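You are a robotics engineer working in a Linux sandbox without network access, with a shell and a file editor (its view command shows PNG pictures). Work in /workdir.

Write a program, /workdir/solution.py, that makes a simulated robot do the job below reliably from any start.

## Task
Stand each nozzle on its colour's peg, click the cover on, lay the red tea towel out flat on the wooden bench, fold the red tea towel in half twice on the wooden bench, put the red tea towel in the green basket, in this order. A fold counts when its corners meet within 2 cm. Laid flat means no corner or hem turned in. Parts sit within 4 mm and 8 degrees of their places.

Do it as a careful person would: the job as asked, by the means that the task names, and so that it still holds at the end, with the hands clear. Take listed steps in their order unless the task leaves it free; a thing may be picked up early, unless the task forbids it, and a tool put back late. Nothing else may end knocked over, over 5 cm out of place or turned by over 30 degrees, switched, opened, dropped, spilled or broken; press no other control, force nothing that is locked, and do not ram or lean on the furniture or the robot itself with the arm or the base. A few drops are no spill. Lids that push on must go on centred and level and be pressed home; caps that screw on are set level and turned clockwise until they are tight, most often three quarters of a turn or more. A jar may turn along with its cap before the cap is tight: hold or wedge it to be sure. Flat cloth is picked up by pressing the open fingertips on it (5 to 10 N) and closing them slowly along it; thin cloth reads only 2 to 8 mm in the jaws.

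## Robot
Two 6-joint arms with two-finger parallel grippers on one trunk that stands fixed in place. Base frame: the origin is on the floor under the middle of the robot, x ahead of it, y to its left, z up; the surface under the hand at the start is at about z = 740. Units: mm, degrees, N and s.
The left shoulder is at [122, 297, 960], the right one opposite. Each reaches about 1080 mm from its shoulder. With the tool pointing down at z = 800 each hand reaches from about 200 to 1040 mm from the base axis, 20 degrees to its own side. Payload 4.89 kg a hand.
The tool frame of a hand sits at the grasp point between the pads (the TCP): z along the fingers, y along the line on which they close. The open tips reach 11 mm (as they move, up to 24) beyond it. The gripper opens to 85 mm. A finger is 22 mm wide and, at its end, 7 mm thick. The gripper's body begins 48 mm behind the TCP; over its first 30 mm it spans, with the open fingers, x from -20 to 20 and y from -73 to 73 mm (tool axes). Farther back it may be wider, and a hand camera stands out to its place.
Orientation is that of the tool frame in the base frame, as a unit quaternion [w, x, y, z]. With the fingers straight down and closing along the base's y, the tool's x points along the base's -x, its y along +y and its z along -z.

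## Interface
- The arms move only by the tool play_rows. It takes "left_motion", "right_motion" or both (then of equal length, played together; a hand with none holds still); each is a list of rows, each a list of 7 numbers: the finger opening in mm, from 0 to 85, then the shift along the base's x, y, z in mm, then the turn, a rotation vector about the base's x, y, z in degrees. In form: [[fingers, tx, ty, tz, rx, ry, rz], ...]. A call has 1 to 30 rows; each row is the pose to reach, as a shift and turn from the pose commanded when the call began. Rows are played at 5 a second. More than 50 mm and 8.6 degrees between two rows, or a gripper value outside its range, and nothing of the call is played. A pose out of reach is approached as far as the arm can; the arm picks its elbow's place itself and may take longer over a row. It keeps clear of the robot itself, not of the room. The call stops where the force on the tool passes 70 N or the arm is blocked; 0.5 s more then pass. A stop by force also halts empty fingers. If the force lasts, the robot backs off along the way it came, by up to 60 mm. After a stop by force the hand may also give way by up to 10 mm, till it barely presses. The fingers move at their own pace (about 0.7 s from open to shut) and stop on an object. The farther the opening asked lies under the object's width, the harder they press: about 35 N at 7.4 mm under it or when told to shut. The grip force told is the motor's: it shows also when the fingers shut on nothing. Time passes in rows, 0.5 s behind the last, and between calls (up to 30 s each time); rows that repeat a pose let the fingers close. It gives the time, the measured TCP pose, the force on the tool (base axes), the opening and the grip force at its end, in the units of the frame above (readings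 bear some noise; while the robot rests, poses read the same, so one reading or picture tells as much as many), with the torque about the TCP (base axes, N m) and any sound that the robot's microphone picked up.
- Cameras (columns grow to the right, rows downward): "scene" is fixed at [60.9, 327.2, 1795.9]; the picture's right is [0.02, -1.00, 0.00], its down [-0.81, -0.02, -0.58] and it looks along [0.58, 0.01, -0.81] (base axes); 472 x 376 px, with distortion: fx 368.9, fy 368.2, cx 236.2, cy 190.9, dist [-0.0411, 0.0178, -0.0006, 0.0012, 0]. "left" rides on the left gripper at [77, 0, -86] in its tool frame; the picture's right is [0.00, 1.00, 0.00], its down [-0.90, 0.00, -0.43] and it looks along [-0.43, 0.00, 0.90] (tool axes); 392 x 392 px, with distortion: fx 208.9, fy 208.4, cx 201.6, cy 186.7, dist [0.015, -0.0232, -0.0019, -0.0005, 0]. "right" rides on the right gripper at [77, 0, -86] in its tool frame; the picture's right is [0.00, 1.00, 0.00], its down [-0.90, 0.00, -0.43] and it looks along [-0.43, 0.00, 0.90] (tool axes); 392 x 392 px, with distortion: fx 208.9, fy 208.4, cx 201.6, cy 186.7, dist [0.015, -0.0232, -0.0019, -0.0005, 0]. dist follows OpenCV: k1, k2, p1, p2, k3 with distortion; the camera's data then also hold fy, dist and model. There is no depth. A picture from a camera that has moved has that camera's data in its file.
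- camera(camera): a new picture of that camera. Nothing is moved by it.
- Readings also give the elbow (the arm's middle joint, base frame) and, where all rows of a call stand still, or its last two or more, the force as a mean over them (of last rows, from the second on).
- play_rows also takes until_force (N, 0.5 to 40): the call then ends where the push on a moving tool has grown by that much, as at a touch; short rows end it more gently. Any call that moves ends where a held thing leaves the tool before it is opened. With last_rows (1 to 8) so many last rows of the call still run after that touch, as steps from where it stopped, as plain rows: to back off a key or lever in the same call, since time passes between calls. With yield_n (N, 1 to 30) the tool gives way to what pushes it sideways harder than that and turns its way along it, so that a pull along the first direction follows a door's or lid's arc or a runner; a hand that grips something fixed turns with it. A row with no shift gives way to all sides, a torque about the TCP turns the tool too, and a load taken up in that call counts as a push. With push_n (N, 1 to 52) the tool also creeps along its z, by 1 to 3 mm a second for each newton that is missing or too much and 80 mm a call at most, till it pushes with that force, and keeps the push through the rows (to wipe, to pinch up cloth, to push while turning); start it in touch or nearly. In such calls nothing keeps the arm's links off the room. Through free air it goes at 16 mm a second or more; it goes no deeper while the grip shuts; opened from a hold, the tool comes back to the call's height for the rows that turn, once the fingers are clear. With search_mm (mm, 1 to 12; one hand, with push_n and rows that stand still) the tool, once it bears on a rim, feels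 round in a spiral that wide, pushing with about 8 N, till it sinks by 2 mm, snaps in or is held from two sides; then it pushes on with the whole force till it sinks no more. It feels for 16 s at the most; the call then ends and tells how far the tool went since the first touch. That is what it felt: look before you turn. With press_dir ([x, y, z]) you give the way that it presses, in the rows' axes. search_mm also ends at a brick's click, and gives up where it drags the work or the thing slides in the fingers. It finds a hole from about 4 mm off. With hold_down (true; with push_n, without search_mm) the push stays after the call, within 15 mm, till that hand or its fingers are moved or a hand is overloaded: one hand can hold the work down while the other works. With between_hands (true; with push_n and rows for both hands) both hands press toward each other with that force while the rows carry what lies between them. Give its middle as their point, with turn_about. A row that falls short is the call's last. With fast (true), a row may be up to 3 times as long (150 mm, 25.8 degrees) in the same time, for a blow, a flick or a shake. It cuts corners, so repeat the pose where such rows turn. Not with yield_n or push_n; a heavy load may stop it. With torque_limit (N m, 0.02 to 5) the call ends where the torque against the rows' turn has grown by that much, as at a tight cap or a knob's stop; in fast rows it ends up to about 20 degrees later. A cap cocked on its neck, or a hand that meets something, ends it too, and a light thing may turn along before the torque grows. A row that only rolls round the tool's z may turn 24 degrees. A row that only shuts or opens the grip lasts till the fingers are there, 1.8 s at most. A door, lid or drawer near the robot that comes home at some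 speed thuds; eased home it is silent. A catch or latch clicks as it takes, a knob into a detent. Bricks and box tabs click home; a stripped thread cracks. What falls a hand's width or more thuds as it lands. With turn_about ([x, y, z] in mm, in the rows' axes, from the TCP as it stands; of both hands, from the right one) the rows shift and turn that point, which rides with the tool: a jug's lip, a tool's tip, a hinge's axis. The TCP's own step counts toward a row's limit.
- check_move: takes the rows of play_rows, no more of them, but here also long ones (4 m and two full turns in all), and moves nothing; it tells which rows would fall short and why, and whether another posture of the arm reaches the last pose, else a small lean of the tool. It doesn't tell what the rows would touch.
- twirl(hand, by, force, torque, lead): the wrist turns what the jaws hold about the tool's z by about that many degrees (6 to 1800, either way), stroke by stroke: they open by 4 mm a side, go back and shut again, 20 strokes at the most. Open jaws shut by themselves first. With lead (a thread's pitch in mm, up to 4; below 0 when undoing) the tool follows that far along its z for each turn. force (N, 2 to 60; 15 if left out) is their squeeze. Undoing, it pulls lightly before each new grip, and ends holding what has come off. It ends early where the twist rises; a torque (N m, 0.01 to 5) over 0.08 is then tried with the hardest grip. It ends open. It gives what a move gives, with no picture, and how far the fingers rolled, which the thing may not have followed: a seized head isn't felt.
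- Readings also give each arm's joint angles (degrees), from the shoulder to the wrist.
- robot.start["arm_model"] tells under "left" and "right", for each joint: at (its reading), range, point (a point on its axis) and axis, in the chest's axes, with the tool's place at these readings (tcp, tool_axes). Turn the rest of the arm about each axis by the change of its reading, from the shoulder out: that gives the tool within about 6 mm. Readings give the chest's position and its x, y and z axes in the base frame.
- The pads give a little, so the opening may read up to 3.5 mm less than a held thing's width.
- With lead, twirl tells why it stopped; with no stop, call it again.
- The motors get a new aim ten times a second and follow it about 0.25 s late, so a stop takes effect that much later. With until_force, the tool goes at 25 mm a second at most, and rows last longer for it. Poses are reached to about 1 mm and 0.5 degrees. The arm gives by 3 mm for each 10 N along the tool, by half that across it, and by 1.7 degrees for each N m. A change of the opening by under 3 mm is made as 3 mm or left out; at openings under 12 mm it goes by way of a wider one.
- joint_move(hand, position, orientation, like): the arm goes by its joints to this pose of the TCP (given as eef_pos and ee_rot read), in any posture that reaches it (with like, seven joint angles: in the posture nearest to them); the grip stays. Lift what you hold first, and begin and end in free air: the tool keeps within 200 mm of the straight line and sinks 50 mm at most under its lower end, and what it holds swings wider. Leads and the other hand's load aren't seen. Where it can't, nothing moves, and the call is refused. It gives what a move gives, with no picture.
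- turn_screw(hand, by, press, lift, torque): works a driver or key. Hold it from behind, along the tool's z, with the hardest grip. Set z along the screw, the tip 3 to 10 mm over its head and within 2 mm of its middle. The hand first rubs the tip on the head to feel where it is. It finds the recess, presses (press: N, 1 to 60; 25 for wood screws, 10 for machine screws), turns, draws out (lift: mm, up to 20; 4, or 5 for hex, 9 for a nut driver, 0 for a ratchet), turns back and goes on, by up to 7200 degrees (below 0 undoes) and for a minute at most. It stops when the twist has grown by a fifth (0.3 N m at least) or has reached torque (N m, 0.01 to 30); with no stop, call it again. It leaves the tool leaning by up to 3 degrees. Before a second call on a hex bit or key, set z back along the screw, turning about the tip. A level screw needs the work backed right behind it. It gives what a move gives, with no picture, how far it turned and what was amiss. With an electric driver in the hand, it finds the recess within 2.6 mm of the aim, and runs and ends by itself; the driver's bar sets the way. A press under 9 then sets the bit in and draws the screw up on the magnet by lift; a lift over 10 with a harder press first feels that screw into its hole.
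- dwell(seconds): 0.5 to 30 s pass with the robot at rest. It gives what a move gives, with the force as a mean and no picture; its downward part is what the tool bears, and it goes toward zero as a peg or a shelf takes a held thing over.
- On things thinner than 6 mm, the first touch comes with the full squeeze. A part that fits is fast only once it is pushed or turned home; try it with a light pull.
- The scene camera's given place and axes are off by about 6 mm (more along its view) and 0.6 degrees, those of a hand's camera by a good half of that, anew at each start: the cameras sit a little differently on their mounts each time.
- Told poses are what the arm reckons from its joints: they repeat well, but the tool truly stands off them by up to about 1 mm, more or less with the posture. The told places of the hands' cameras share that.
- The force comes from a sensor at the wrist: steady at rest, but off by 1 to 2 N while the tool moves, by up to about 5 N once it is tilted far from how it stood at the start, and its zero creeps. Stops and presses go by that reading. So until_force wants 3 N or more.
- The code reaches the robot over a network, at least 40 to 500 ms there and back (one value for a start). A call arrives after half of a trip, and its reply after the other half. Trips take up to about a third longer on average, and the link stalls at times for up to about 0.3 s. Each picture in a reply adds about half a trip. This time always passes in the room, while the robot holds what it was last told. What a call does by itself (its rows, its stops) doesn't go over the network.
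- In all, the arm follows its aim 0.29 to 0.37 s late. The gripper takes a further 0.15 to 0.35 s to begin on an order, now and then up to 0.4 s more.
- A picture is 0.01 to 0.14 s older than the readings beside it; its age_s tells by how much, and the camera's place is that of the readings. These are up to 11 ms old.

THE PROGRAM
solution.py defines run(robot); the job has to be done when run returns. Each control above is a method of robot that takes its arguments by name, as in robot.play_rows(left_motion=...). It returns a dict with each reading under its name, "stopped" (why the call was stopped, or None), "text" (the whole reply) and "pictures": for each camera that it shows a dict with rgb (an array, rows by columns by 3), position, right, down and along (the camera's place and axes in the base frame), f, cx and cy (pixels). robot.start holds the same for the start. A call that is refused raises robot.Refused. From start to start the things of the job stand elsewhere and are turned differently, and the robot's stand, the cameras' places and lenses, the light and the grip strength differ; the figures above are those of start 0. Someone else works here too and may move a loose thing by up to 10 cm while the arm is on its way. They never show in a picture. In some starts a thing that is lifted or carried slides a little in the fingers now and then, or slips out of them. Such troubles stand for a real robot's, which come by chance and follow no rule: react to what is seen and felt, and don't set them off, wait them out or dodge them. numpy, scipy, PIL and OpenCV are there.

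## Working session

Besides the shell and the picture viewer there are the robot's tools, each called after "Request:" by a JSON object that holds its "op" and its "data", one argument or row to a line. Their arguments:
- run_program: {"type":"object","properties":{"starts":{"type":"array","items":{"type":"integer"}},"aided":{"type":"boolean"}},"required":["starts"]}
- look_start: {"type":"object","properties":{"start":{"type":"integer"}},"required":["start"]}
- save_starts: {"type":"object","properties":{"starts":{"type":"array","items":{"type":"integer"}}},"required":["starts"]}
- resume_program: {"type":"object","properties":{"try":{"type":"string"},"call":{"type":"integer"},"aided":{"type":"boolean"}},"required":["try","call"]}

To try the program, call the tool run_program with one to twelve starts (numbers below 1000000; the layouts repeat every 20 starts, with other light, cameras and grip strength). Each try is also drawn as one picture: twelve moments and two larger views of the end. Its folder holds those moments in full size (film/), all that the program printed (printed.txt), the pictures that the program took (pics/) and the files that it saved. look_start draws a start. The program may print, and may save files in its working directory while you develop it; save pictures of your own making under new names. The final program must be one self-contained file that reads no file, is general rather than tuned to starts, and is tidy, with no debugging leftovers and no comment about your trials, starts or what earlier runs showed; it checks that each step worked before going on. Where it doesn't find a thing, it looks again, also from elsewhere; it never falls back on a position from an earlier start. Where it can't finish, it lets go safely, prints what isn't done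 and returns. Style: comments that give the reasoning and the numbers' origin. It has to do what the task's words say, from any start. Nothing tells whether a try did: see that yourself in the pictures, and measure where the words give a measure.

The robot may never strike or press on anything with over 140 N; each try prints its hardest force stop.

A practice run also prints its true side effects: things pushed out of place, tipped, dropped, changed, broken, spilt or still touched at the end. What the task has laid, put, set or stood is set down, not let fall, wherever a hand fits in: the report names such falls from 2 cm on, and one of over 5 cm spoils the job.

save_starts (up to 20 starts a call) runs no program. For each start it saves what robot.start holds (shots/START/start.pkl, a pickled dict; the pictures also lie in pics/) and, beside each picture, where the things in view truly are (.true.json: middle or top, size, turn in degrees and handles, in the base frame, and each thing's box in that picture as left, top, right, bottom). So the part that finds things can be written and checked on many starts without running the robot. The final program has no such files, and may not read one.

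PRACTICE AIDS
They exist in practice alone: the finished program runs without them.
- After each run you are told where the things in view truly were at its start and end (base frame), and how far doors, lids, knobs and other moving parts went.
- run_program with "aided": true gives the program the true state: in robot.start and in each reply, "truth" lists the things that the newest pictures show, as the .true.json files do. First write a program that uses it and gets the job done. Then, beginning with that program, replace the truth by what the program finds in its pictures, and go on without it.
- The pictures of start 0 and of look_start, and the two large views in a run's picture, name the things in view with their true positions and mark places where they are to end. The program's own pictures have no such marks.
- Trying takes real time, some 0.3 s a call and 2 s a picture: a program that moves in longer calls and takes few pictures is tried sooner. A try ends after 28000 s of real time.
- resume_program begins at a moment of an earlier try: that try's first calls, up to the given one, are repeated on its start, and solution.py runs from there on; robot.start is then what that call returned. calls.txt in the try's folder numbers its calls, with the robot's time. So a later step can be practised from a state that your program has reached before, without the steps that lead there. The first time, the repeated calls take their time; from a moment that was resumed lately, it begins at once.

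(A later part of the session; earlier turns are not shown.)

```bash
cd /workdir && ls && wc -l src/*.py && cat src/p0_head.py src/p1_case.py
```

```text
__pycache__
dev
old
pics
runs
shots
solution.py
src
start0
tmp
  239 src/p0_head.py
  412 src/p1_case.py
  214 src/p2_see.py
  301 src/p3_towel.py
  201 src/p4_fold.py
  123 src/p5_basket.py
   46 src/p6_run.py
 1536 total
"""Stand six nozzles on their pegs, click the cover on, spread a tea towel, fold it twice, put it in its basket.

Units are mm, degrees and N in the robot's base frame.  The left hand does all the work, as the right one does not
reach the free part of the bench.  Every place comes from the left hand's camera; the constants below are sizes of
the robot and of the parts.
"""
import itertools

import cv2
import numpy as np
from scipy import ndimage
from scipy.optimize import least_squares
from scipy.spatial.transform import Rotation

BENCH = 740.0            # height of the work top, from the robot's description
SHOULDER = 960.0         # height of the shoulders
CAMERA_AHEAD = 77.0      # the hand camera stands this far out along the tool's x
UP = np.array([0.0, 0.0, 1.0])


class Failed(Exception):
    """A step of the job could not be done."""


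# ---------------------------------------------------------------------------------------------------- geometry

def unit(vector):
    vector = np.asarray(vector, float)
    return vector / max(np.linalg.norm(vector), 1e-9)


def distance(p, q):
    return np.linalg.norm(np.asarray(p, float) - q, axis=-1)


def heading(vector):
    return float(np.degrees(np.arctan2(vector[1], vector[0])))


def direction(degrees):
    return np.stack([np.cos(np.radians(degrees)), np.sin(np.radians(degrees))], axis=-1)


def left_of(vector):
    return np.array([-vector[1], vector[0]])


def wrap(degrees, period=360.0):
    return (degrees + period / 2) % period - period / 2


def at(xy, z):
    """Points of the plane lifted to the height z."""
    xy = np.asarray(xy, float)
    return np.concatenate([xy, np.full(xy.shape[:-1] + (1,), float(z))], axis=-1)


def circle(xy, z, radius, count=36):
    return at(np.asarray(xy) + radius * direction(np.arange(count) * 360 / count), z)


def turned(axis, degrees):
    return Rotation.from_rotvec(unit(axis) * degrees, degrees=True).as_matrix()


def downward(yaw, lean=0.0):
    """Fingers down, closing across the heading `yaw`, with the camera behind; `lean` tips them along it."""
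    return turned(UP, yaw) @ turned([0, 1, 0], -lean) @ np.diag([-1.0, 1.0, -1.0])


def sideways(yaw, pitch, skew=0.0, roll=0.0):
    """A hand whose jaws lie in the plane of a cloth that runs away along `yaw` and `pitch` degrees downward.

    `skew` turns the fingers to the left within that plane.  The camera is on the right, or with a roll of -180
    on the left.
    """
    across = at(direction(yaw + 90), 0)
    return turned(across, pitch) @ turned(UP, skew) @ turned(across, -90) @ downward(yaw + 90) @ turned(UP, roll)


def tip_reach(gap):
    """How far the fingertips lie beyond the TCP: they swing on 57 mm links, from 11 mm open to 24 mm shut."""
    return np.sqrt(57.0 ** 2 - (gap / 2 - 6) ** 2) - 33.0


# --------------------------------------------------------------------------------------------------------- arm

class Arm:
    """One arm, moved by absolute poses."""

    def __init__(self, robot, hand):
        self.robot, self.hand = robot, hand
        self.axis = np.array(robot.start["arm_model"][hand]["point"][0][:2])
        self.mount = np.zeros(6)      # shift and turn of the camera off its told place, in its own axes
        self.asked_gap = 85.0
        self._read(robot.start)

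    def _read(self, reply):
        self.reply = reply
        self.position = np.array(reply[self.hand + "_eef_pos"], float)
        w, x, y, z = reply[self.hand + "_ee_rot"]
        self.axes = Rotation.from_quat([x, y, z, w]).as_matrix()
        self.force = np.array(reply[self.hand + "_force"], float)
        self.gap = reply[self.hand + "_finger_gap"]
        # Rows count from the commanded pose, which under load lies beyond the measured one by the arm's give:
        # 0.3 mm/N along the tool and half that across.  Readings under 2.5 N may be the sensor's drift.
        self.commanded = self.position.copy()
        if np.linalg.norm(self.force) > 2.5:
            self.commanded -= self.axes @ (self.axes.T @ self.force * [0.15, 0.15, 0.3])

    def _motion(self, poses):
        return {self.hand + "_motion": [[float(gap), *map(float, position - self.commanded),
                                         *map(float, Rotation.from_matrix(axes @ self.axes.T).as_rotvec(degrees=True))]
                                        for gap, position, axes in poses]}

    def can_go(self, *waypoints):
        """Whether the robot finds these poses within its reach and clear of its own body."""
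        reply = self.robot.check_move(**self._motion([(self.asked_gap, *pose) for pose in waypoints]))
        return "fall short" not in reply["text"]

    def play(self, poses, **options):
        """Play (gap, position, axes) rows.  Returns why the call was stopped, or None."""
        for first in range(0, len(poses), 30):
            part = poses[first:first + 30]
            self._read(self.robot.play_rows(**self._motion(part), **options))
            self.asked_gap = part[-1][0]
            if self.reply["stopped"]:
                return self.reply["stopped"]
            # A row that is out of reach ends a call without a word.
            if not options and distance(self.position, part[-1][1]) > 20:
                return "a place was out of reach"
        return None

    def move(self, *waypoints, gap=None, step=45.0, rest=1, **options):
        """Go through (position, axes) waypoints on straight lines; axes of None keep the orientation."""
        gap = self.asked_gap if gap is None else gap
        position, axes, poses = self.commanded, self.axes, []
        for goal, goal_axes in waypoints:
            goal, goal_axes = np.asarray(goal, float), axes if goal_axes is None else goal_axes
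            turn = Rotation.from_matrix(goal_axes @ axes.T).as_rotvec(degrees=True)
            # A row may take 50 mm and 8.6 degrees.
            count = max(1, int(np.ceil(max(distance(goal, position) / step, np.linalg.norm(turn) / 7.5))))
            poses += [(gap, position + (goal - position) * share,
                       Rotation.from_rotvec(turn * share, degrees=True).as_matrix() @ axes)
                      for share in np.arange(1, count + 1) / count]
            position, axes = goal, goal_axes
        return self.play(poses + [(gap, position, axes)] * rest, **options)

    def go(self, *waypoints, **options):
        """Move through free air.  Returns False if what the hand held has slipped out, which ends the move."""
        stopped = self.move(*waypoints, **options)
        if stopped and "left the tool" not in stopped:
            raise Failed(f"the arm was stopped on its way ({stopped})")
        return not stopped

    def travel(self, goal, axes, height, gap=None):
        """Rise to `height`, cross over and come down on the goal."""
        start, goal = self.commanded, np.asarray(goal, float)
        route = [(at(start[:2], height), None)] if start[2] < height - 3 else []
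        # The wrist cannot turn through the heading that points back at the arm's base, so a long turn is split.
        before = wrap(heading(self.axes[:, 1]) - 90 - self.outward(start))
        after = wrap(heading(axes[:, 1]) - 90 - self.outward(goal))
        over = at(goal[:2], max(height, goal[2]))
        if abs(after - before) > 140:
            middle = (at(start[:2], max(height, start[2])) + over) / 2
            route.append((middle, downward(self.outward(middle) + (before + after) / 2)))
        route.append((over, axes))
        if goal[2] < height - 0.5:
            route.append((goal, axes))
        if not self.go(*route, gap=gap):
            self.go(*route[-2:], gap=gap)

    def grip(self, gap):
        """Set the fingers and return the opening they come to."""
        self.play([(gap, self.commanded, self.axes)] * 3)
        return self.gap

    def outward(self, xy):
        """Heading of the arm's plane when the hand is at xy; the wrist stands 133 mm to the side of that plane."""
        offset = np.asarray(xy)[:2] - self.axis
        return heading(offset) + np.degrees(np.arcsin(min(133 / np.linalg.norm(offset), 1)))

    def reaches(self, position, axes):
        """Whether the pose can be reached with the elbow still a little bent; the lengths are the arm model's."""
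        wrist = position - 242 * axes[:, 2] - at(self.axis, SHOULDER)
        ahead = at(direction(self.outward(wrist[:2] + self.axis)), 0)
        forearm_end = wrist - 100 * unit(np.cross(axes[:, 2], np.cross(UP, ahead)))
        return np.hypot(forearm_end @ ahead, forearm_end[2]) < 810

    def easy_yaw(self, xy, yaw):
        """Of the two headings that close the fingers on the same line, the one nearer the wrist's middle."""
        return self.outward(xy) + wrap(yaw - self.outward(xy), 180)

    def look(self):
        return View(self.robot.camera(camera=self.hand)["pictures"][self.hand], self.mount)

    def look_down_on(self, xy, z, yaw=None, gap=None, height=860.0):
        """Take a picture with the camera straight above xy and the TCP at the height z."""
        yaw = self.outward(xy) if yaw is None else yaw
        self.travel(at(xy + CAMERA_AHEAD * direction(yaw), z), downward(yaw), min(height, z), gap)
        return self.look()


# ------------------------------------------------------------------------------------------------------ camera

class View:
    """A picture of a hand camera, with the camera's place corrected by `mount`."""

    def __init__(self, picture, mount):
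        self.picture, self.rgb = picture, picture["rgb"]
        told = np.array([picture["right"], picture["down"], picture["along"]], float)
        self.axes = Rotation.from_rotvec(mount[3:], degrees=True).as_matrix() @ told
        self.position = np.array(picture["position"], float) + mount[:3] @ told
        self.lens = np.array([[picture["f"], 0, picture["cx"]], [0, picture["fy"], picture["cy"]], [0, 0, 1]])
        self.distortion = np.array(picture["dist"], float)

    def pixels(self, points):
        local = (np.asarray(points, float) - self.position) @ self.axes.T
        depth = np.maximum(local[..., 2], 1.0)
        x, y = local[..., 0] / depth, local[..., 1] / depth
        k1, k2, p1, p2, k3 = self.distortion
        r2 = np.minimum(x * x + y * y, 2.2)    # beyond the picture's corners the polynomial would fold back
        radial = 1 + r2 * (k1 + r2 * (k2 + r2 * k3))
        u = x * radial + 2 * p1 * x * y + p2 * (r2 + 2 * x * x)
        v = y * radial + 2 * p2 * x * y + p1 * (r2 + 2 * y * y)
        return np.stack([u, v], axis=-1) * self.lens.diagonal()[:2] + self.lens[:2, 2]

    def on_plane(self, pixel, z):
        x, y = cv2.undistortPoints(np.array([[pixel]], float), self.lens, self.distortion).ravel()
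        ray = np.array([x, y, 1.0]) @ self.axes
        return (self.position + ray * (z - self.position[2]) / min(ray[2], -0.05))[:2]

    def sample(self, image, points):
        """Values of an image of this view at a grid of points in the room."""
        where = self.pixels(points).astype(np.float32)
        return cv2.remap(image, where[..., 0], where[..., 1], cv2.INTER_LINEAR)

    def hsv(self):
        return cv2.cvtColor(cv2.GaussianBlur(self.rgb.astype(np.float32) / 255, (0, 0), 0.8), cv2.COLOR_RGB2HSV)


# ------------------------------------------------------------------------------------------- nozzles and cover

# Sizes of the parts, measured in close pictures.  Profiles are (height, radius) from the foot up.
TRAY = BENCH + 4.0
CASE_FLOOR = TRAY + 16.0
CASE_RADIUS = 65.0
RING = 38.8                                             # the six pegs stand on a ring of this radius
PEG = [(0, 16.0), (0.1, 10.0), (26, 3.0)]               # on its coloured disc
NOZZLE = [(0, 15.5), (8, 15.5), (10, 14.0), (44, 6.0)]
COVER_HEIGHT = 81.0                                     # with the knob
KNOB_RADIUS, KNOB_HEIGHT = 12.0, 16.0

# Hue range and least saturation of each paint; wood and the steel tray stay under a saturation of 0.45.
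PAINTS = {"red": (-20, 9, 0.42), "orange": (10, 32, 0.55), "yellow": (37, 70, 0.45),
          "green": (95, 175, 0.28), "blue": (200, 242, 0.35), "purple": (250, 330, 0.28)}


def paint_blobs(view, colour):
    """Masks of the separate patches of one paint."""
    low, high, saturation = PAINTS[colour]
    hsv = view.hsv()
    mask = ((hsv[..., 0] - low) % 360 < high - low) & (hsv[..., 1] > saturation) & (hsv[..., 2] > 0.1)
    labels, count = ndimage.label(ndimage.binary_opening(mask))
    sizes = np.bincount(labels.ravel())
    blobs = []
    for label in range(1, count + 1):
        if 30 < sizes[label] < 9000:
            # The parts are nearly convex, and the hull takes in a nozzle's dark mouth.
            hull = cv2.convexHull(cv2.findNonZero((labels == label).astype(np.uint8)))
            blob = cv2.fillConvexPoly(np.zeros(mask.shape, np.uint8), hull, 1) > 0
            if sizes[label] > 0.6 * blob.sum():
                blobs.append(blob)
    return blobs


def middle_of(mask):
    moments = cv2.moments(mask.astype(np.float32))
    return np.array([moments["m10"], moments["m01"]]) / max(moments["m00"], 1e-9)


def silhouette(view, foot, profile, axis=UP):
    """How a turned solid with its foot at this point looks in the view."""
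    across = unit(np.cross(axis, [0.6, 0.8, 0.001]))
    ring = direction(np.arange(0, 360, 12)) @ np.array([across, np.cross(axis, across)])
    rims = [view.pixels(foot + height * np.asarray(axis) + radius * ring) for height, radius in profile]
    fine = np.zeros([3 * size for size in view.rgb.shape[:2]], np.uint8)
    for pair in zip(rims, rims[1:]):
        hull = cv2.convexHull(np.round((np.vstack(pair) * 3 + 1) * 16).astype(np.int32))
        cv2.fillConvexPoly(fine, hull, 255, shift=4)
    return cv2.resize(fine, view.rgb.shape[1::-1], interpolation=cv2.INTER_AREA).astype(np.float32) / 255


def overlap(model, mask):
    return float(np.minimum(model, mask).sum() / max(np.maximum(model, mask).sum(), 1))


def fit_upright(view, blob, z, profile):
    """Where an upright solid on the plane z stands if the blob is its picture, and how well the shapes agree."""
    seen = view.on_plane(middle_of(blob), z + 10)
    xy = seen.copy()
    for _ in range(3):
        model = silhouette(view, at(xy, z), profile)
        if model.sum() < 10:
            return xy, 0.0
        xy = xy + seen - view.on_plane(middle_of(model), z + 10)
    return xy, overlap(silhouette(view, at(xy, z), profile), blob)


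def disc_centre(view, xy):
    """Centre a guess on the rim of a peg's disc, where the colour changes fastest toward the white floor."""
    rgb = view.rgb.astype(np.float32) + 4
    tint = rgb / rgb.sum(axis=2, keepdims=True)
    spokes, radii = direction(np.arange(0, 360, 10)), np.arange(12.0, 20.1, 0.5)
    for _ in range(4):
< truncated lines 335-367 >
... seated: a nozzle shows its dark mouth, where a bare peg is as bright as its disc."""
        return [colour for colour in PAINTS if self.mouth(colour) > 0.65]

    def stands_in(self, view):
        """Whether a later view shows the filled case unmoved.  A held cover may veil half of the nozzles."""
        misses = [min([distance(fit_upright(view, blob, CASE_FLOOR, NOZZLE)[0], peg) for blob in paint_blobs(view, colour)] + [99])
                  for colour, peg in self.peg.items()]
        trace("through cover", np.array(misses))
        return sorted(misses)[2] < 4


def case_in(view):
    """Six patches of different paints on a ring of the right size, or None."""
    blobs = {colour: sorted(paint_blobs(view, colour), key=np.sum, reverse=True) for colour in PAINTS}
    if not all(blobs.values()):
        return None
    spots = {colour: np.array([view.on_plane(middle_of(blob), CASE_FLOOR + 8) for blob in found])
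             for colour, found in blobs.items()}
    best = None
    for four in itertools.product(*(spots[colour] for colour in ("yellow", "green", "blue", "purple"))):
        rough = np.mean(four, axis=0)
        if distance(four, rough).max() > 1.5 * RING:
            continue
        # Of each paint take the largest patch there; the pale rim of the orange disc can pass for red.
        chosen = {colour: blobs[colour][np.argmax(distance(spots[colour], rough) < 1.7 * RING)] for colour in PAINTS}
        case = Case(view, chosen)
        # The leaflet's drawing of the case stands high over the bench, so its ring comes out too wide.
        if case.error < (best.error if best else 6):
            best = case
    return best


SURVEY = BENCH + 340.0     # the fingers pass over the leaflet, the tallest thing on the bench (265 mm)
CLEAR = BENCH + 120.0      # the fingers pass over the cover on its case (90 mm)


def search_places(arm):
    """Places all over the arm's reach; a picture from the survey height covers some 600 mm."""
    return [arm.axis + reach * direction(angle)
            for reach, angle in [(450, -22), (450, 15), (650, -15), (480, -45), (650, 15), (450, 50)]]


def measure_case(arm, near, yaw=None, z=CLEAR + 25):
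    """The case from straight above, if it is about there."""
    yaw = arm.outward(near) if yaw is None else yaw
    for _ in range(3):
        # The picture ends 16 degrees behind the vertical, so stand back a little to keep every tip in it.
        case = case_in(arm.look_down_on(near - 6 * direction(yaw), z, yaw))
        if case is None or case.from_above:
            return case
        near = case.centre
    return None


def find_case(arm, near=None, yaw=None):
    """Measure the case where it last was, or else search for it from high up."""
    case = None if near is None else measure_case(arm, near, yaw)
    for place in search_places(arm):
        if case:
            break
        rough = case_in(arm.look_down_on(place, SURVEY, height=SURVEY))
        case = rough and measure_case(arm, rough.centre)
    if case is None:
        raise Failed("the nozzle case was not found")
    return case


def calibrate(arm, case):
    """Find how the camera sits on its mount (some 3 mm off its told place) from four views of the pegs.

    Turning the hand round the case tells the camera's shift, a second height its tilt, and the ring's size its distance.
    """
    middle = arm.outward(case.centre)
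    cases = [case] + [measure_case(arm, case.centre, middle + turn, z)
                      for z, turn in [(CLEAR + 10, 95), (CLEAR + 130, 30), (CLEAR + 10, -75)]]
    cases = [other for other in cases if other and distance(other.centre, case.centre) < 15]
    pixels = [other.view.pixels(at([other.seen[colour] for colour in PAINTS], CASE_FLOOR)) for other in cases]
    angles = np.array([heading(case.peg[colour] - case.centre) for colour in PAINTS])

    def misfit(values):
        mount, pegs = values[:6], at(values[6:8] + RING * direction(angles + values[8]), CASE_FLOOR)
        # Pixels are good to 0.4, and the mount to 3 mm and 0.4 degrees.
        errors = [(View(other.view.picture, mount).pixels(pegs) - seen).ravel() / 0.4
                  for other, seen in zip(cases, pixels)]
        return np.concatenate(errors + [mount / [3, 3, 3, 0.4, 0.4, 0.4]])

    fit = least_squares(misfit, [*arm.mount, *case.centre, 0], loss="soft_l1")
    arm.mount = fit.x[:6]
    trace("calibration", arm.mount, len(cases), np.sqrt(np.mean(fit.fun ** 2)) * 0.4)


def loose_nozzles(view, colour, case, least):
    """Places outside the case where the view may show the nozzle of this colour standing."""
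    blobs, places = paint_blobs(view, colour), []
    for blob in blobs:
        xy, agreement = fit_upright(view, blob, TRAY, NOZZLE)
        if agreement > least and CASE_RADIUS + 8 < distance(xy, case.centre) < 450:
            # A red check of the towel has others round it; a nozzle stands alone.
            around = silhouette(view, at(xy, TRAY + 10), [(0, 42), (1, 42)]) > 0.5
            if sum((other & around).any() for other in blobs) == 1:
                places.append(xy)
    return places


def agreed(sightings):
    """A place that two views give alike.  What is drawn on the leaflet stands higher and shifts between views."""
    for first, second in itertools.combinations(sightings, 2):
        for p, q in itertools.product(first, second):
            if distance(p, q) < 5:
                return (p + q) / 2
    return None


def find_cover(views, case, near=None):
    """The clear cover shows by its edges only: search for the centre round which its circles fit all views."""
    rims = [(TRAY, CASE_RADIUS, 1.0), (TRAY + COVER_HEIGHT, KNOB_RADIUS, 0.6),
            (TRAY + COVER_HEIGHT - KNOB_HEIGHT, KNOB_RADIUS, 0.4)]
    middle, half = (case.centre, 380) if near is None else (near, 120)
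    steps = np.arange(-half, half + 1.0)
    grid = middle + np.stack(np.meshgrid(steps, steps), axis=-1)
    score = np.zeros(grid.shape[:2], np.float32)
    for view in views:
        grey = np.log(cv2.cvtColor(view.rgb, cv2.COLOR_RGB2GRAY).astype(np.float32) + 8)
        for z, radius, weight in rims:
            plan = cv2.GaussianBlur(view.sample(grey, at(grid, z)), (0, 0), 1.5)
            dx, dy = cv2.Sobel(plan, -1, 1, 0) / 8, cv2.Sobel(plan, -1, 0, 1) / 8
            # Edge directions with doubled angles, so that light-to-dark and dark-to-light count alike; faint
            # edges count nearly as much as strong ones.
            strength = dx * dx + dy * dy + 0.006 ** 2
            span = np.arange(-radius - 4, radius + 5)
            x, y = np.meshgrid(span, span)
            band = np.exp(-0.5 * (np.hypot(x, y) - radius) ** 2)
            band *= weight / band.sum() / np.maximum(x * x + y * y, 1)
            score += cv2.filter2D((dx * dx - dy * dy) / strength, -1, band * (x * x - y * y))
            score += cv2.filter2D(2 * dx * dy / strength, -1, band * 2 * x * y)
    score[distance(grid, case.centre) < 2 * CASE_RADIUS - 8] = 0
    peak = np.unravel_index(np.argmax(score), score.shape)
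    return grid[peak], float(score[peak] / len(views))


def grasp_yaw(arm, xy, obstacles):
    """The heading that keeps the open fingers and their links farthest from (centre, radius) obstacles."""
    def room(yaw):
        hand = xy + np.outer([-55, -30, 30, 55], direction(yaw + 90))
        return min([distance(hand, centre).min() - radius for centre, radius in obstacles] + [45])
    middle = arm.outward(xy)
    return max(middle + np.arange(-90, 90, 5), key=lambda yaw: room(yaw) - 0.02 * abs(yaw - middle))


def survey_tray(arm, case, colours):
    """Places of the loose nozzles and of the cover.  Views are added round the case until all are seen twice."""
    back = unit(arm.axis - case.centre)
    views, sightings = [], {colour: [] for colour in colours}
    # The camera looks ahead, so it stands on the robot's side of what it is to see.
    for nearer, side in [(190, 60), (190, -60), (90, 0), (270, 0), (140, 150), (140, -170), (0, -70), (0, 70)]:
        place = case.centre + nearer * back + side * left_of(back)
        place = arm.axis + unit(place - arm.axis) * max(distance(place, arm.axis), 300)
        views.append(arm.look_down_on(place, SURVEY - 30, gap=85, height=SURVEY - 30))
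        for colour in colours:
            sightings[colour].append(loose_nozzles(views[-1], colour, case, 0.52))
        places = {colour: agreed(sightings[colour]) for colour in colours}
        places = {colour: xy for colour, xy in places.items() if xy is not None}
        cover, score = find_cover(views[-2:], case)
        trace("survey", list(places), cover, score)
        if len(views) > 1 and len(places) == len(colours) and score > 0.9:
            break
    return places, cover


def pick_nozzle(arm, colour, xy, yaw, case):
    """Take the nozzle by its foot, the only part of it that is not a cone.  Returns whether it is held."""
    gap = 42.0
    for turn in (0, 90, 45):
        axes = downward(arm.easy_yaw(xy, yaw + turn))
        arm.travel(at(xy, TRAY + 100), axes, CLEAR, gap)
        # It may have been moved while the arm was on its way.
        seen = [place for place in loose_nozzles(arm.look(), colour, case, 0.68) if distance(place, xy) < 10]
        if not seen:
            return False
        trace(colour, "nozzle", seen[0], distance(seen[0], xy))
        xy = seen[0]
        # The foot is only 8 mm high, so feel for the surface.  An early touch is the tray's rim or a neighbour.
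        touch = at(xy, TRAY + tip_reach(gap))
        arm.move((touch + 55 * UP, axes), (touch + 11 * UP, axes), step=20)
        arm.move((touch - 8 * UP, axes), step=3, rest=0, until_force=4)
        trace("touch", arm.position - touch)
        if arm.position[2] < touch[2] + 2:
            arm.move((at(xy, arm.position[2] + 2.5), axes), rest=0)
            if 26 < arm.grip(20) < 33:
                return True
            arm.grip(gap)
    return False


def place_nozzle(arm, colour, case):
    """Lower the held nozzle over its peg.  Returns the case as last seen."""
    def yaw():
        # The nozzles leave 8 mm between neighbours, so one finger goes inside the ring and one outside.
        return arm.easy_yaw(case.centre, heading(case.peg[colour] - case.centre) + 90)

    case = find_case(arm, case.centre, yaw())
    trace("case", case.centre, case.error, np.array([case.mouth(c) * 10 for c in PAINTS]), arm.gap, true_off(case.centre, 'nozzle case'))
    if arm.gap < 26:
        return case
    axes = downward(yaw())
    seat = at(case.peg[colour], CASE_FLOOR + 1 + tip_reach(31))
    arm.travel(seat + 45 * UP, axes, CLEAR - 20)
    arm.move((seat + 14 * UP, axes), step=15)
    arm.move((seat - 4 * UP, axes), step=3, rest=0, until_force=4)
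    trace("set", arm.position - seat, arm.gap)
    arm.grip(41)
    arm.move((arm.position + 55 * UP, None), step=20, rest=0)
    return case


def stand_nozzles(arm):
    """Returns the filled case and where the cover was seen."""
    case = find_case(arm)
    calibrate(arm, case)
    case = find_case(arm, case.centre)
    for _ in range(4):
        places, cover = survey_tray(arm, case, case.empty())
        for colour in list(places):
            xy = places.pop(colour)
            obstacles = [(other, 16) for other in places.values()] + [(cover, CASE_RADIUS), (case.centre, 45)]
            if pick_nozzle(arm, colour, xy, grasp_yaw(arm, xy, obstacles), case):
                case = place_nozzle(arm, colour, case)
        case = find_case(arm, case.centre)
        trace("case", case.centre, case.error, np.array([case.mouth(c) * 10 for c in PAINTS]))
        if not case.empty():
            return case, cover
    raise Failed("no nozzle stands on these pegs: " + ", ".join(case.empty()))


def locate_cover(arm, case, near):
    """The loose cover from straight above.  If it is not where it was seen, the tray is surveyed again."""
    for _ in range(5):
        cover, score = find_cover([arm.look_down_on(near, CLEAR + 40, gap=60)], case, near)
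        trace("cover", cover, score)
        if score > 0.8 and distance(cover, near) < 6:
            return cover
        near = cover if score > 0.6 else survey_tray(arm, case, [])[1]
    raise Failed("the cover was not found")


def take_knob(arm, xy, foot):
    """Grip the knob of the cover whose rim stands at the height `foot`.  Returns whether it is held."""
    yaw = arm.outward(xy)
    knob = at(xy, foot + COVER_HEIGHT - KNOB_HEIGHT + 2 + tip_reach(2 * KNOB_RADIUS))
    # Each grip centres the cover along the line on which the fingers close, so two at right angles centre it fully.
    arm.travel(knob, downward(yaw + 45), CLEAR + 10, gap=45)
    arm.grip(15)
    arm.grip(45)
    arm.go((knob, downward(yaw - 45)))
    return holds_knob(arm.grip(0))


def holds_knob(gap):
    return abs(gap - 2 * KNOB_RADIUS) < 4


def press_cover(arm, case, height):
    """Set the held cover on the case and press it home.  Returns whether its catch was heard to snap."""
    # The cover's rim rides 9.5 mm over the tray on the case's catch, which takes about 30 N.
    seat = at(case.centre, TRAY + 9.5 + COVER_HEIGHT - KNOB_HEIGHT + 2 + tip_reach(2 * KNOB_RADIUS))
    if not (arm.go((at(case.centre, height), None), step=25) and arm.go((seat + 14 * UP, None), step=12)):
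        return False
    arm.move((seat - 8 * UP, None), step=3, until_force=5)
    trace("cover touch", arm.position - seat, arm.gap)
    if arm.position[2] > seat[2] + 3.5:
        return False
    for push in (20, 36, 45):
        arm.play([(0, arm.commanded, arm.axes)] * 7, push_n=push)
        trace("push", push, arm.position - seat, arm.force, arm.reply.get("heard"))
        if "snap" in str(arm.reply.get("heard")):
            return True
    return False


def click_cover(arm, case, near):
    """Carry the cover over the nozzles and click it on.  Returns the case as last seen."""
    for _ in range(4):
        near = locate_cover(arm, case, near)
        if take_knob(arm, near, TRAY):
            taken = arm.commanded, arm.axes
            lifted = taken[0][2] + 75      # the rim clears the nozzles' tips, 60 mm over the tray
            arm.go((at(near, lifted), None), step=15)
            view = arm.look_down_on(case.centre, lifted, height=lifted)
            if case.stands_in(view) and holds_knob(arm.gap) and press_cover(arm, case, lifted):
                arm.grip(45)
                arm.go((at(case.centre, CLEAR + 30), None), rest=0)
                return case
            if holds_knob(arm.gap):
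                arm.travel(taken[0] + 10 * UP, taken[1], lifted)
                arm.move((taken[0] - 8 * UP, None), step=3, until_force=4)
        arm.grip(45)
        case = find_case(arm, case.centre)
    raise Failed("the cover did not click on")


def park(arm):
    """Draw the idle hand up and back along its own arm, out of the other one's way."""
    goal = arm.axis + 400 * unit(arm.position[:2] - arm.axis)
    arm.travel(at(goal, SURVEY + 30), arm.axes, SURVEY + 30)
```

```bash
cd /workdir && sed -n 60,135p src/p1_case.py && cat src/p2_see.py
```

```text
    """Where an upright solid on the plane z stands if the blob is its picture, and how well the shapes agree."""
    seen = view.on_plane(middle_of(blob), z + 10)
    xy = seen.copy()
    for _ in range(3):
        model = silhouette(view, at(xy, z), profile)
        if model.sum() < 10:
            return xy, 0.0
        xy = xy + seen - view.on_plane(middle_of(model), z + 10)
    return xy, overlap(silhouette(view, at(xy, z), profile), blob)


def disc_centre(view, xy):
    """Centre a guess on the rim of a peg's disc, where the colour changes fastest toward the white floor."""
    rgb = view.rgb.astype(np.float32) + 4
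    tint = rgb / rgb.sum(axis=2, keepdims=True)
    spokes, radii = direction(np.arange(0, 360, 10)), np.arange(12.0, 20.1, 0.5)
    for _ in range(4):
        samples = view.sample(tint, at(xy + radii[None, :, None] * spokes[:, None], CASE_FLOOR))
        change = (np.diff(samples, axis=1) ** 2).sum(axis=2) + 1e-12
        rim = change @ (radii[1:] - 0.25) / change.sum(axis=1)
        xy = xy + 2 * (rim - rim.mean()) @ spokes / len(spokes)
    return xy


class Case:
    """The case as one view shows it: its `centre` and each colour's `peg`."""

    def __init__(self, view, blobs):
        self.view = view
        self.seen = {colour: fit_upright(view, blob, CASE_FLOOR, PEG)[0] for colour, blob in blobs.items()}
        self.from_above = distance(view.position[:2], np.mean(list(self.seen.values()), axis=0)) < 25
        if self.from_above:
            self.seen = {colour: disc_centre(view, xy) for colour, xy in self.seen.items()}
        self.centre = np.mean(list(self.seen.values()), axis=0)
        # The pegs make a regular hexagon, which averages out the error of each.
        angles = {colour: heading(xy - self.centre) for colour, xy in self.seen.items()}
        phase = heading(direction(6 * np.array(list(angles.values()))).sum(axis=0)) / 6
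        self.peg = {colour: self.centre + RING * direction(angle - wrap(angle - phase, 60))
                    for colour, angle in angles.items()}
        self.error = max(distance(self.peg[colour], self.seen[colour]) for colour in self.peg)

    def mouth(self, colour):
        """Brightness at the place of a seated nozzle's tip, over that of the paint round it."""
        value = self.view.hsv()[..., 2]
        tip = np.array([circle(self.peg[colour], CASE_FLOOR + NOZZLE[-1][0], radius) for radius in (0.5, 1.5, 2.5)])
        paint = circle(self.peg[colour], CASE_FLOOR + 10, 12.5)[None]
        return float(np.percentile(self.view.sample(value, tip), 20) / np.median(self.view.sample(value, paint)))

    def empty(self):
        """Colours with no nozzle seated: a nozzle shows its dark mouth, where a bare peg is as bright as its disc."""
        return [colour for colour in PAINTS if self.mouth(colour) > 0.65]

    def stands_in(self, view):
        """Whether a later view shows the filled case unmoved.  A held cover may veil half of the nozzles."""
        misses = [min([distance(fit_upright(view, blob, CASE_FLOOR, NOZZLE)[0], peg) for blob in paint_blobs(view, colour)] + [99])
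                  for colour, peg in self.peg.items()]
        trace("through cover", np.array(misses))
        return sorted(misses)[2] < 4


def case_in(view):
    """Six patches of different paints on a ring of the right size, or None."""
    blobs = {colour: sorted(paint_blobs(view, colour), key=np.sum, reverse=True) for colour in PAINTS}
    if not all(blobs.values()):
        return None
    spots = {colour: np.array([view.on_plane(middle_of(blob), CASE_FLOOR + 8) for blob in found])
             for colour, found in blobs.items()}
    best = None
    for four in itertools.product(*(spots[colour] for colour in ("yellow", "green", "blue", "purple"))):
        rough = np.mean(four, axis=0)
        if distance(four, rough).max() > 1.5 * RING:
            continue
        # Of each paint take the largest patch there; the pale rim of the orange disc can pass for red.
        chosen = {colour: blobs[colour][np.argmax(distance(spots[colour], rough) < 1.7 * RING)] for colour in PAINTS}
        case = Case(view, chosen)
        # The leaflet's drawing of the case stands high over the bench, so its ring comes out too wide.


# ------------------------------------------------------------------------------------ seeing bench and towel

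# Sizes measured in pictures: the flat towel, and the rim of the basket with its height.
WIDTH, LENGTH = 292.0, 431.0
BASKET_SIZE, BASKET_HEIGHT = np.array([241.0, 308.0]), 38.0
CLOTH = BENCH + 2.0
OVERVIEW = BENCH + 365.0       # from here the camera sees 130 mm behind it, 400 mm to each side and far ahead

# The corners of a rectangle in the zone's axes: front near, front far, rear far, rear near.
CORNERS = np.array([(-1.0, -1.0), (1.0, -1.0), (1.0, 1.0), (-1.0, 1.0)])


def disc(radius):
    return cv2.getStructuringElement(cv2.MORPH_ELLIPSE, (2 * radius + 1, 2 * radius + 1))


def opened(mask, radius):
    return cv2.morphologyEx(mask.astype(np.uint8), cv2.MORPH_OPEN, disc(radius)) > 0


def closed(mask, radius):
    return cv2.morphologyEx(mask.astype(np.uint8), cv2.MORPH_CLOSE, disc(radius)) > 0


def grown(mask, radius):
    return cv2.dilate(mask.astype(np.uint8), disc(radius)) > 0


def largest_patch(mask):
    labels, count = ndimage.label(mask)
    return ndimage.binary_fill_holes(labels == 1 + np.argmax(np.bincount(labels.ravel())[1:])) if count else mask


class Zone:
    """Axes on the bench.  The first runs along the front edge, away from the robot; the second leads inward."""

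    FIRST, SHAPE = np.array([-330, -120]), (940, 720)      # the part that plans show, at 1 mm a pixel
    LOOKOUT = np.array([-90.0, 215.0])                     # where the camera stands to see all of the flat towel

    def __init__(self, origin, inward, tray=-300.0):
        self.origin, self.inward, self.along = np.asarray(origin, float), inward, inward + 90
        self.tray = tray                                   # how far along the edge the tray reaches
        self.axes = direction(np.array([self.along, self.inward]))
        self.grid = self.to_base(self.FIRST + np.moveaxis(np.indices(self.SHAPE), 0, -1))

    @classmethod
    def seen_from(cls, xy, yaw):
        """Stand-in axes for a camera at xy with this heading, while the bench's edge is not known."""
        return cls(xy - cls.LOOKOUT @ direction(np.array([yaw, yaw - 90])), yaw - 90)

    def to_base(self, local):
        return self.origin + np.asarray(local, float) @ self.axes

    def to_local(self, xy):
        return (np.asarray(xy, float)[..., :2] - self.origin) @ self.axes.T

    def points(self, mask):
        return np.argwhere(mask) + self.FIRST.astype(float)

    def pick(self, image, local, order=1):
        """Values of a plan's image at points of the zone."""
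        where = np.moveaxis(np.atleast_2d(local) - self.FIRST, -1, 0)
        return ndimage.map_coordinates(image, where, order=order).reshape(np.shape(local)[:-1])


class Plan:
    """A view redrawn from above and sorted by colour ratios, which shade does not change.

    Against the wood, log(red / green) is 0.7 higher on the towel's checks and 0.5 lower on the basket, and
    log(green / blue) is some 0.2 lower all over the towel and on the floor.  Cloth is sought up to `depth` from the edge.
    """

    def __init__(self, view, zone, z=CLOTH, depth=np.inf):
        self.view, self.zone = view, zone
        self.rgb = view.sample(view.rgb, at(zone.grid, z))
        self.seen = ~grown(~self.rgb.any(axis=2), 4)
        self.light = np.log(cv2.GaussianBlur(self.rgb.astype(np.float32), (0, 0), 1.3) + 6)
        red, yellow = self.light[..., 0] - self.light[..., 1], self.light[..., 1] - self.light[..., 2]
        red -= np.median(red[self.seen])
        yellow -= np.percentile(yellow[self.seen & (np.abs(red) < 0.15)], 75)
        # Bench and floor, without what is coloured and without the black fingers.
        green = self.light[..., 1]
        self.plain = self.seen & ~grown((np.abs(red) > 0.25) | (green < np.median(green[self.seen]) - 0.7), 8)
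        self.green = opened(self.seen & (red < -0.3), 3)
        # The pink stripes count only next to the checks, and a blurred edge only up to half its height.
        pink = (red - yellow) * (zone.to_local(zone.grid)[..., 1] < depth)
        checks = largest_patch(closed(opened(self.seen & (pink > 0.5) & (red > 0.2), 1), 11))
        stripes = (red > 0.07) & (pink > 0.26) & (pink > 0.5 * cv2.dilate(pink, disc(3))) & grown(checks, 18)
        self.cloth = largest_patch(closed(checks | opened(stripes, 1), 9))


def box_round(points):
    """Centre, lengthwise direction (leading inward), length and width of the least rectangle round points."""
    centre, (first, second), angle = cv2.minAreaRect(np.asarray(points, np.float32))
    lengthwise = direction(angle if first > second else angle + 90)
    return np.array(centre), lengthwise * (1 if lengthwise[1] > 0 else -1), max(first, second), min(first, second)


class Towel:
    """The towel's outline in the zone's axes."""

    def __init__(self, plan, least=0.08):
        self.plan, self.zone = plan, plan.zone
        self.share = plan.cloth.sum() / (WIDTH * LENGTH)
        if self.share < least:
            raise Failed("the towel was not found")
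        self.depth = cv2.distanceTransform(plan.cloth.astype(np.uint8), cv2.DIST_L2, 5)
        self.outline = self.zone.points(plan.cloth & (self.depth < 1.5))
        self.centre, self.lengthwise, self.length, self.width = box_round(self.outline)
        self.crosswise = -left_of(self.lengthwise)
        self.corners = np.array([self.corner(signs) for signs in CORNERS])

    def inside(self, local):
        """How far points lie inside the outline."""
        return self.zone.pick(self.depth, local, order=0)

    def side(self, sign, start, stop):
        """A line through the near (-1) or far (1) side of the outline between two distances from the edge.

        Returns the point at which it meets the edge, and its direction, leading inward.
        """
        rows = [row for row in np.arange(int(start), stop, 3) if (self.outline[:, 1] == row).any()]
        if len(rows) < 8:
            raise Failed("the towel does not lie as expected")
        slope, offset = np.polyfit(rows, [sign * (sign * self.outline[self.outline[:, 1] == row, 0]).max() for row in rows], 1)
        return np.array([offset, 0.0]), unit([slope, 1])

    def corner(self, signs):
        """The outermost point toward a corner of the box, without the mask's rounding and the picture's blur."""
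        ways = signs[:, None] * np.array([self.crosswise, self.lengthwise])
        reach = self.outline @ ways.T
        near = distance(reach, reach[np.argmax(reach.sum(axis=1))]) < 12
        return (reach[near].max(axis=0) - [0.5, 2]) @ ways


def front_edge(plans, around, case, robot):
    """A point on the bench's edge near `around` and the heading into the bench, both in the base frame.

    Of the lines that part the case from the robot, it is the strongest one that two plans show in the same place.
    Joints and shadows on the floor lie lower, so they shift from one plan to the other.
    """
    zone = plans[0].zone
    near = plans[0].plain & plans[1].plain & (distance(zone.grid, around) < 330)
    near[1::2] = near[:, 1::2] = False
    first, second = [np.stack(np.gradient(cv2.GaussianBlur(plan.light, (0, 0), 2), axis=(0, 1)), axis=-1)[near] @ zone.axes
                     for plan in plans]
    cells, offsets, best = zone.grid[near] - around, np.arange(-330.0, 331, 2), (0.0, 0.0, 0.0)
    for inward in range(360):
        way = direction(inward)
        parts = ((robot - around) @ way < offsets - 80) & (offsets < (case - around) @ way - 80)
        if parts.any():
            # The edge changes the log of the light by 0.02 to 0.05 a millimetre, the grain by a tenth of that.
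            shared = np.minimum((first @ way * (second @ way)).sum(axis=1) / 0.03 ** 2, 1)
            rows = np.round((cells @ way + 330) / 2).astype(int)
            score = parts * np.bincount(rows, shared, 331) / (np.bincount(rows, minlength=331) + 40)
            best = max(best, (score.max(), offsets[np.argmax(score)], inward))
    score, offset, inward = best
    trace("edge", score, offset, inward)
    if score < 0.15:
        raise Failed("the bench's edge was not found")
    return refine_edge(plans[0], around + offset * direction(inward), inward)


def refine_edge(plan, point, inward):
    """Fit a rough edge to the steepest change of colour, station by station."""
    stations, steps = np.arange(-200.0, 201, 5), np.arange(-14.0, 14.1, 0.5)
    for _ in range(2):
        across, along = direction(inward), direction(inward + 90)
        places = plan.zone.to_local(point + steps[None, :, None] * across + stations[:, None, None] * along)
        change = np.linalg.norm([ndimage.gaussian_filter(plan.zone.pick(channel, places), (1, 3), order=(0, 1))
                                 for channel in np.moveaxis(plan.light, -1, 0)], axis=0)
        free = plan.zone.pick(plan.plain.astype(float), places).min(axis=1) > 0.5
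        good = free & (change.max(axis=1) > 0.005)
        if good.sum() < 20:
            raise Failed("the bench's edge was not found")
        found = steps[change.argmax(axis=1)][good]
        shift, slope = least_squares(lambda line: line[0] + line[1] * stations[good] - found, [0, 0], loss="cauchy").x
        point, inward = point + shift * across, inward - np.degrees(np.arctan(slope))
    return point, inward


def tray_side(plan, case):
    """How far along the edge the tray reaches.  The wood's grain runs that way, so only the rim draws a line."""
    places = np.stack(np.meshgrid(np.arange(case[0], case[0] + 190), case[1] + np.arange(-200.0, 40, 2)), axis=-1)
    slope = np.abs(ndimage.gaussian_filter1d(plan.zone.pick(plan.light[..., 1], places), 1.5, axis=1, order=1))
    free = plan.zone.pick((plan.seen & ~grown(plan.cloth | ~plan.seen, 12)).astype(float), places) > 0.5
    lines = np.flatnonzero(((slope > 0.025) & free).sum(axis=0) > 0.6 * len(places))
    return case[0] + max(lines[-1] if len(lines) else 0, CASE_RADIUS + 10)


class Basket:
    """The basket's rim in the zone's axes, from a view that looks at it along the front edge."""

    def __init__(self, view, zone):
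        self.view = view
        # The towel may hide its middle, so all large green patches on this side of the tray count.
        labels, _ = ndimage.label(Plan(view, zone, BENCH + BASKET_HEIGHT).green)
        green = zone.points((labels > 0) & (np.bincount(labels.ravel()) > 1500)[labels])
        green = green[green[:, 0] > zone.tray + 50]
        if len(green) < 0.2 * BASKET_SIZE.prod():
            raise Failed("the basket was not found")
        centre, self.lengthwise, length, width = box_round(green)
        self.crosswise = -left_of(self.lengthwise)
        if not (-10 < width - BASKET_SIZE[0] < 30 and abs(length - BASKET_SIZE[1]) < 15):
            raise Failed("the basket was not found")
        # The outside of the near wall widens the green patch, so the far side is the one to go by.
        self.centre = centre + self.crosswise * (width - BASKET_SIZE[0]) / 2
        # Its corners are rounded to 25 mm.
        self.near = self.centre[0] - 25 - (BASKET_SIZE / 2 - 25) @ np.abs([self.crosswise[0], self.lengthwise[0]])

    def holds(self, points):
        return (np.abs((points - self.centre) @ np.array([self.crosswise, self.lengthwise]).T) < BASKET_SIZE / 2).all()
```

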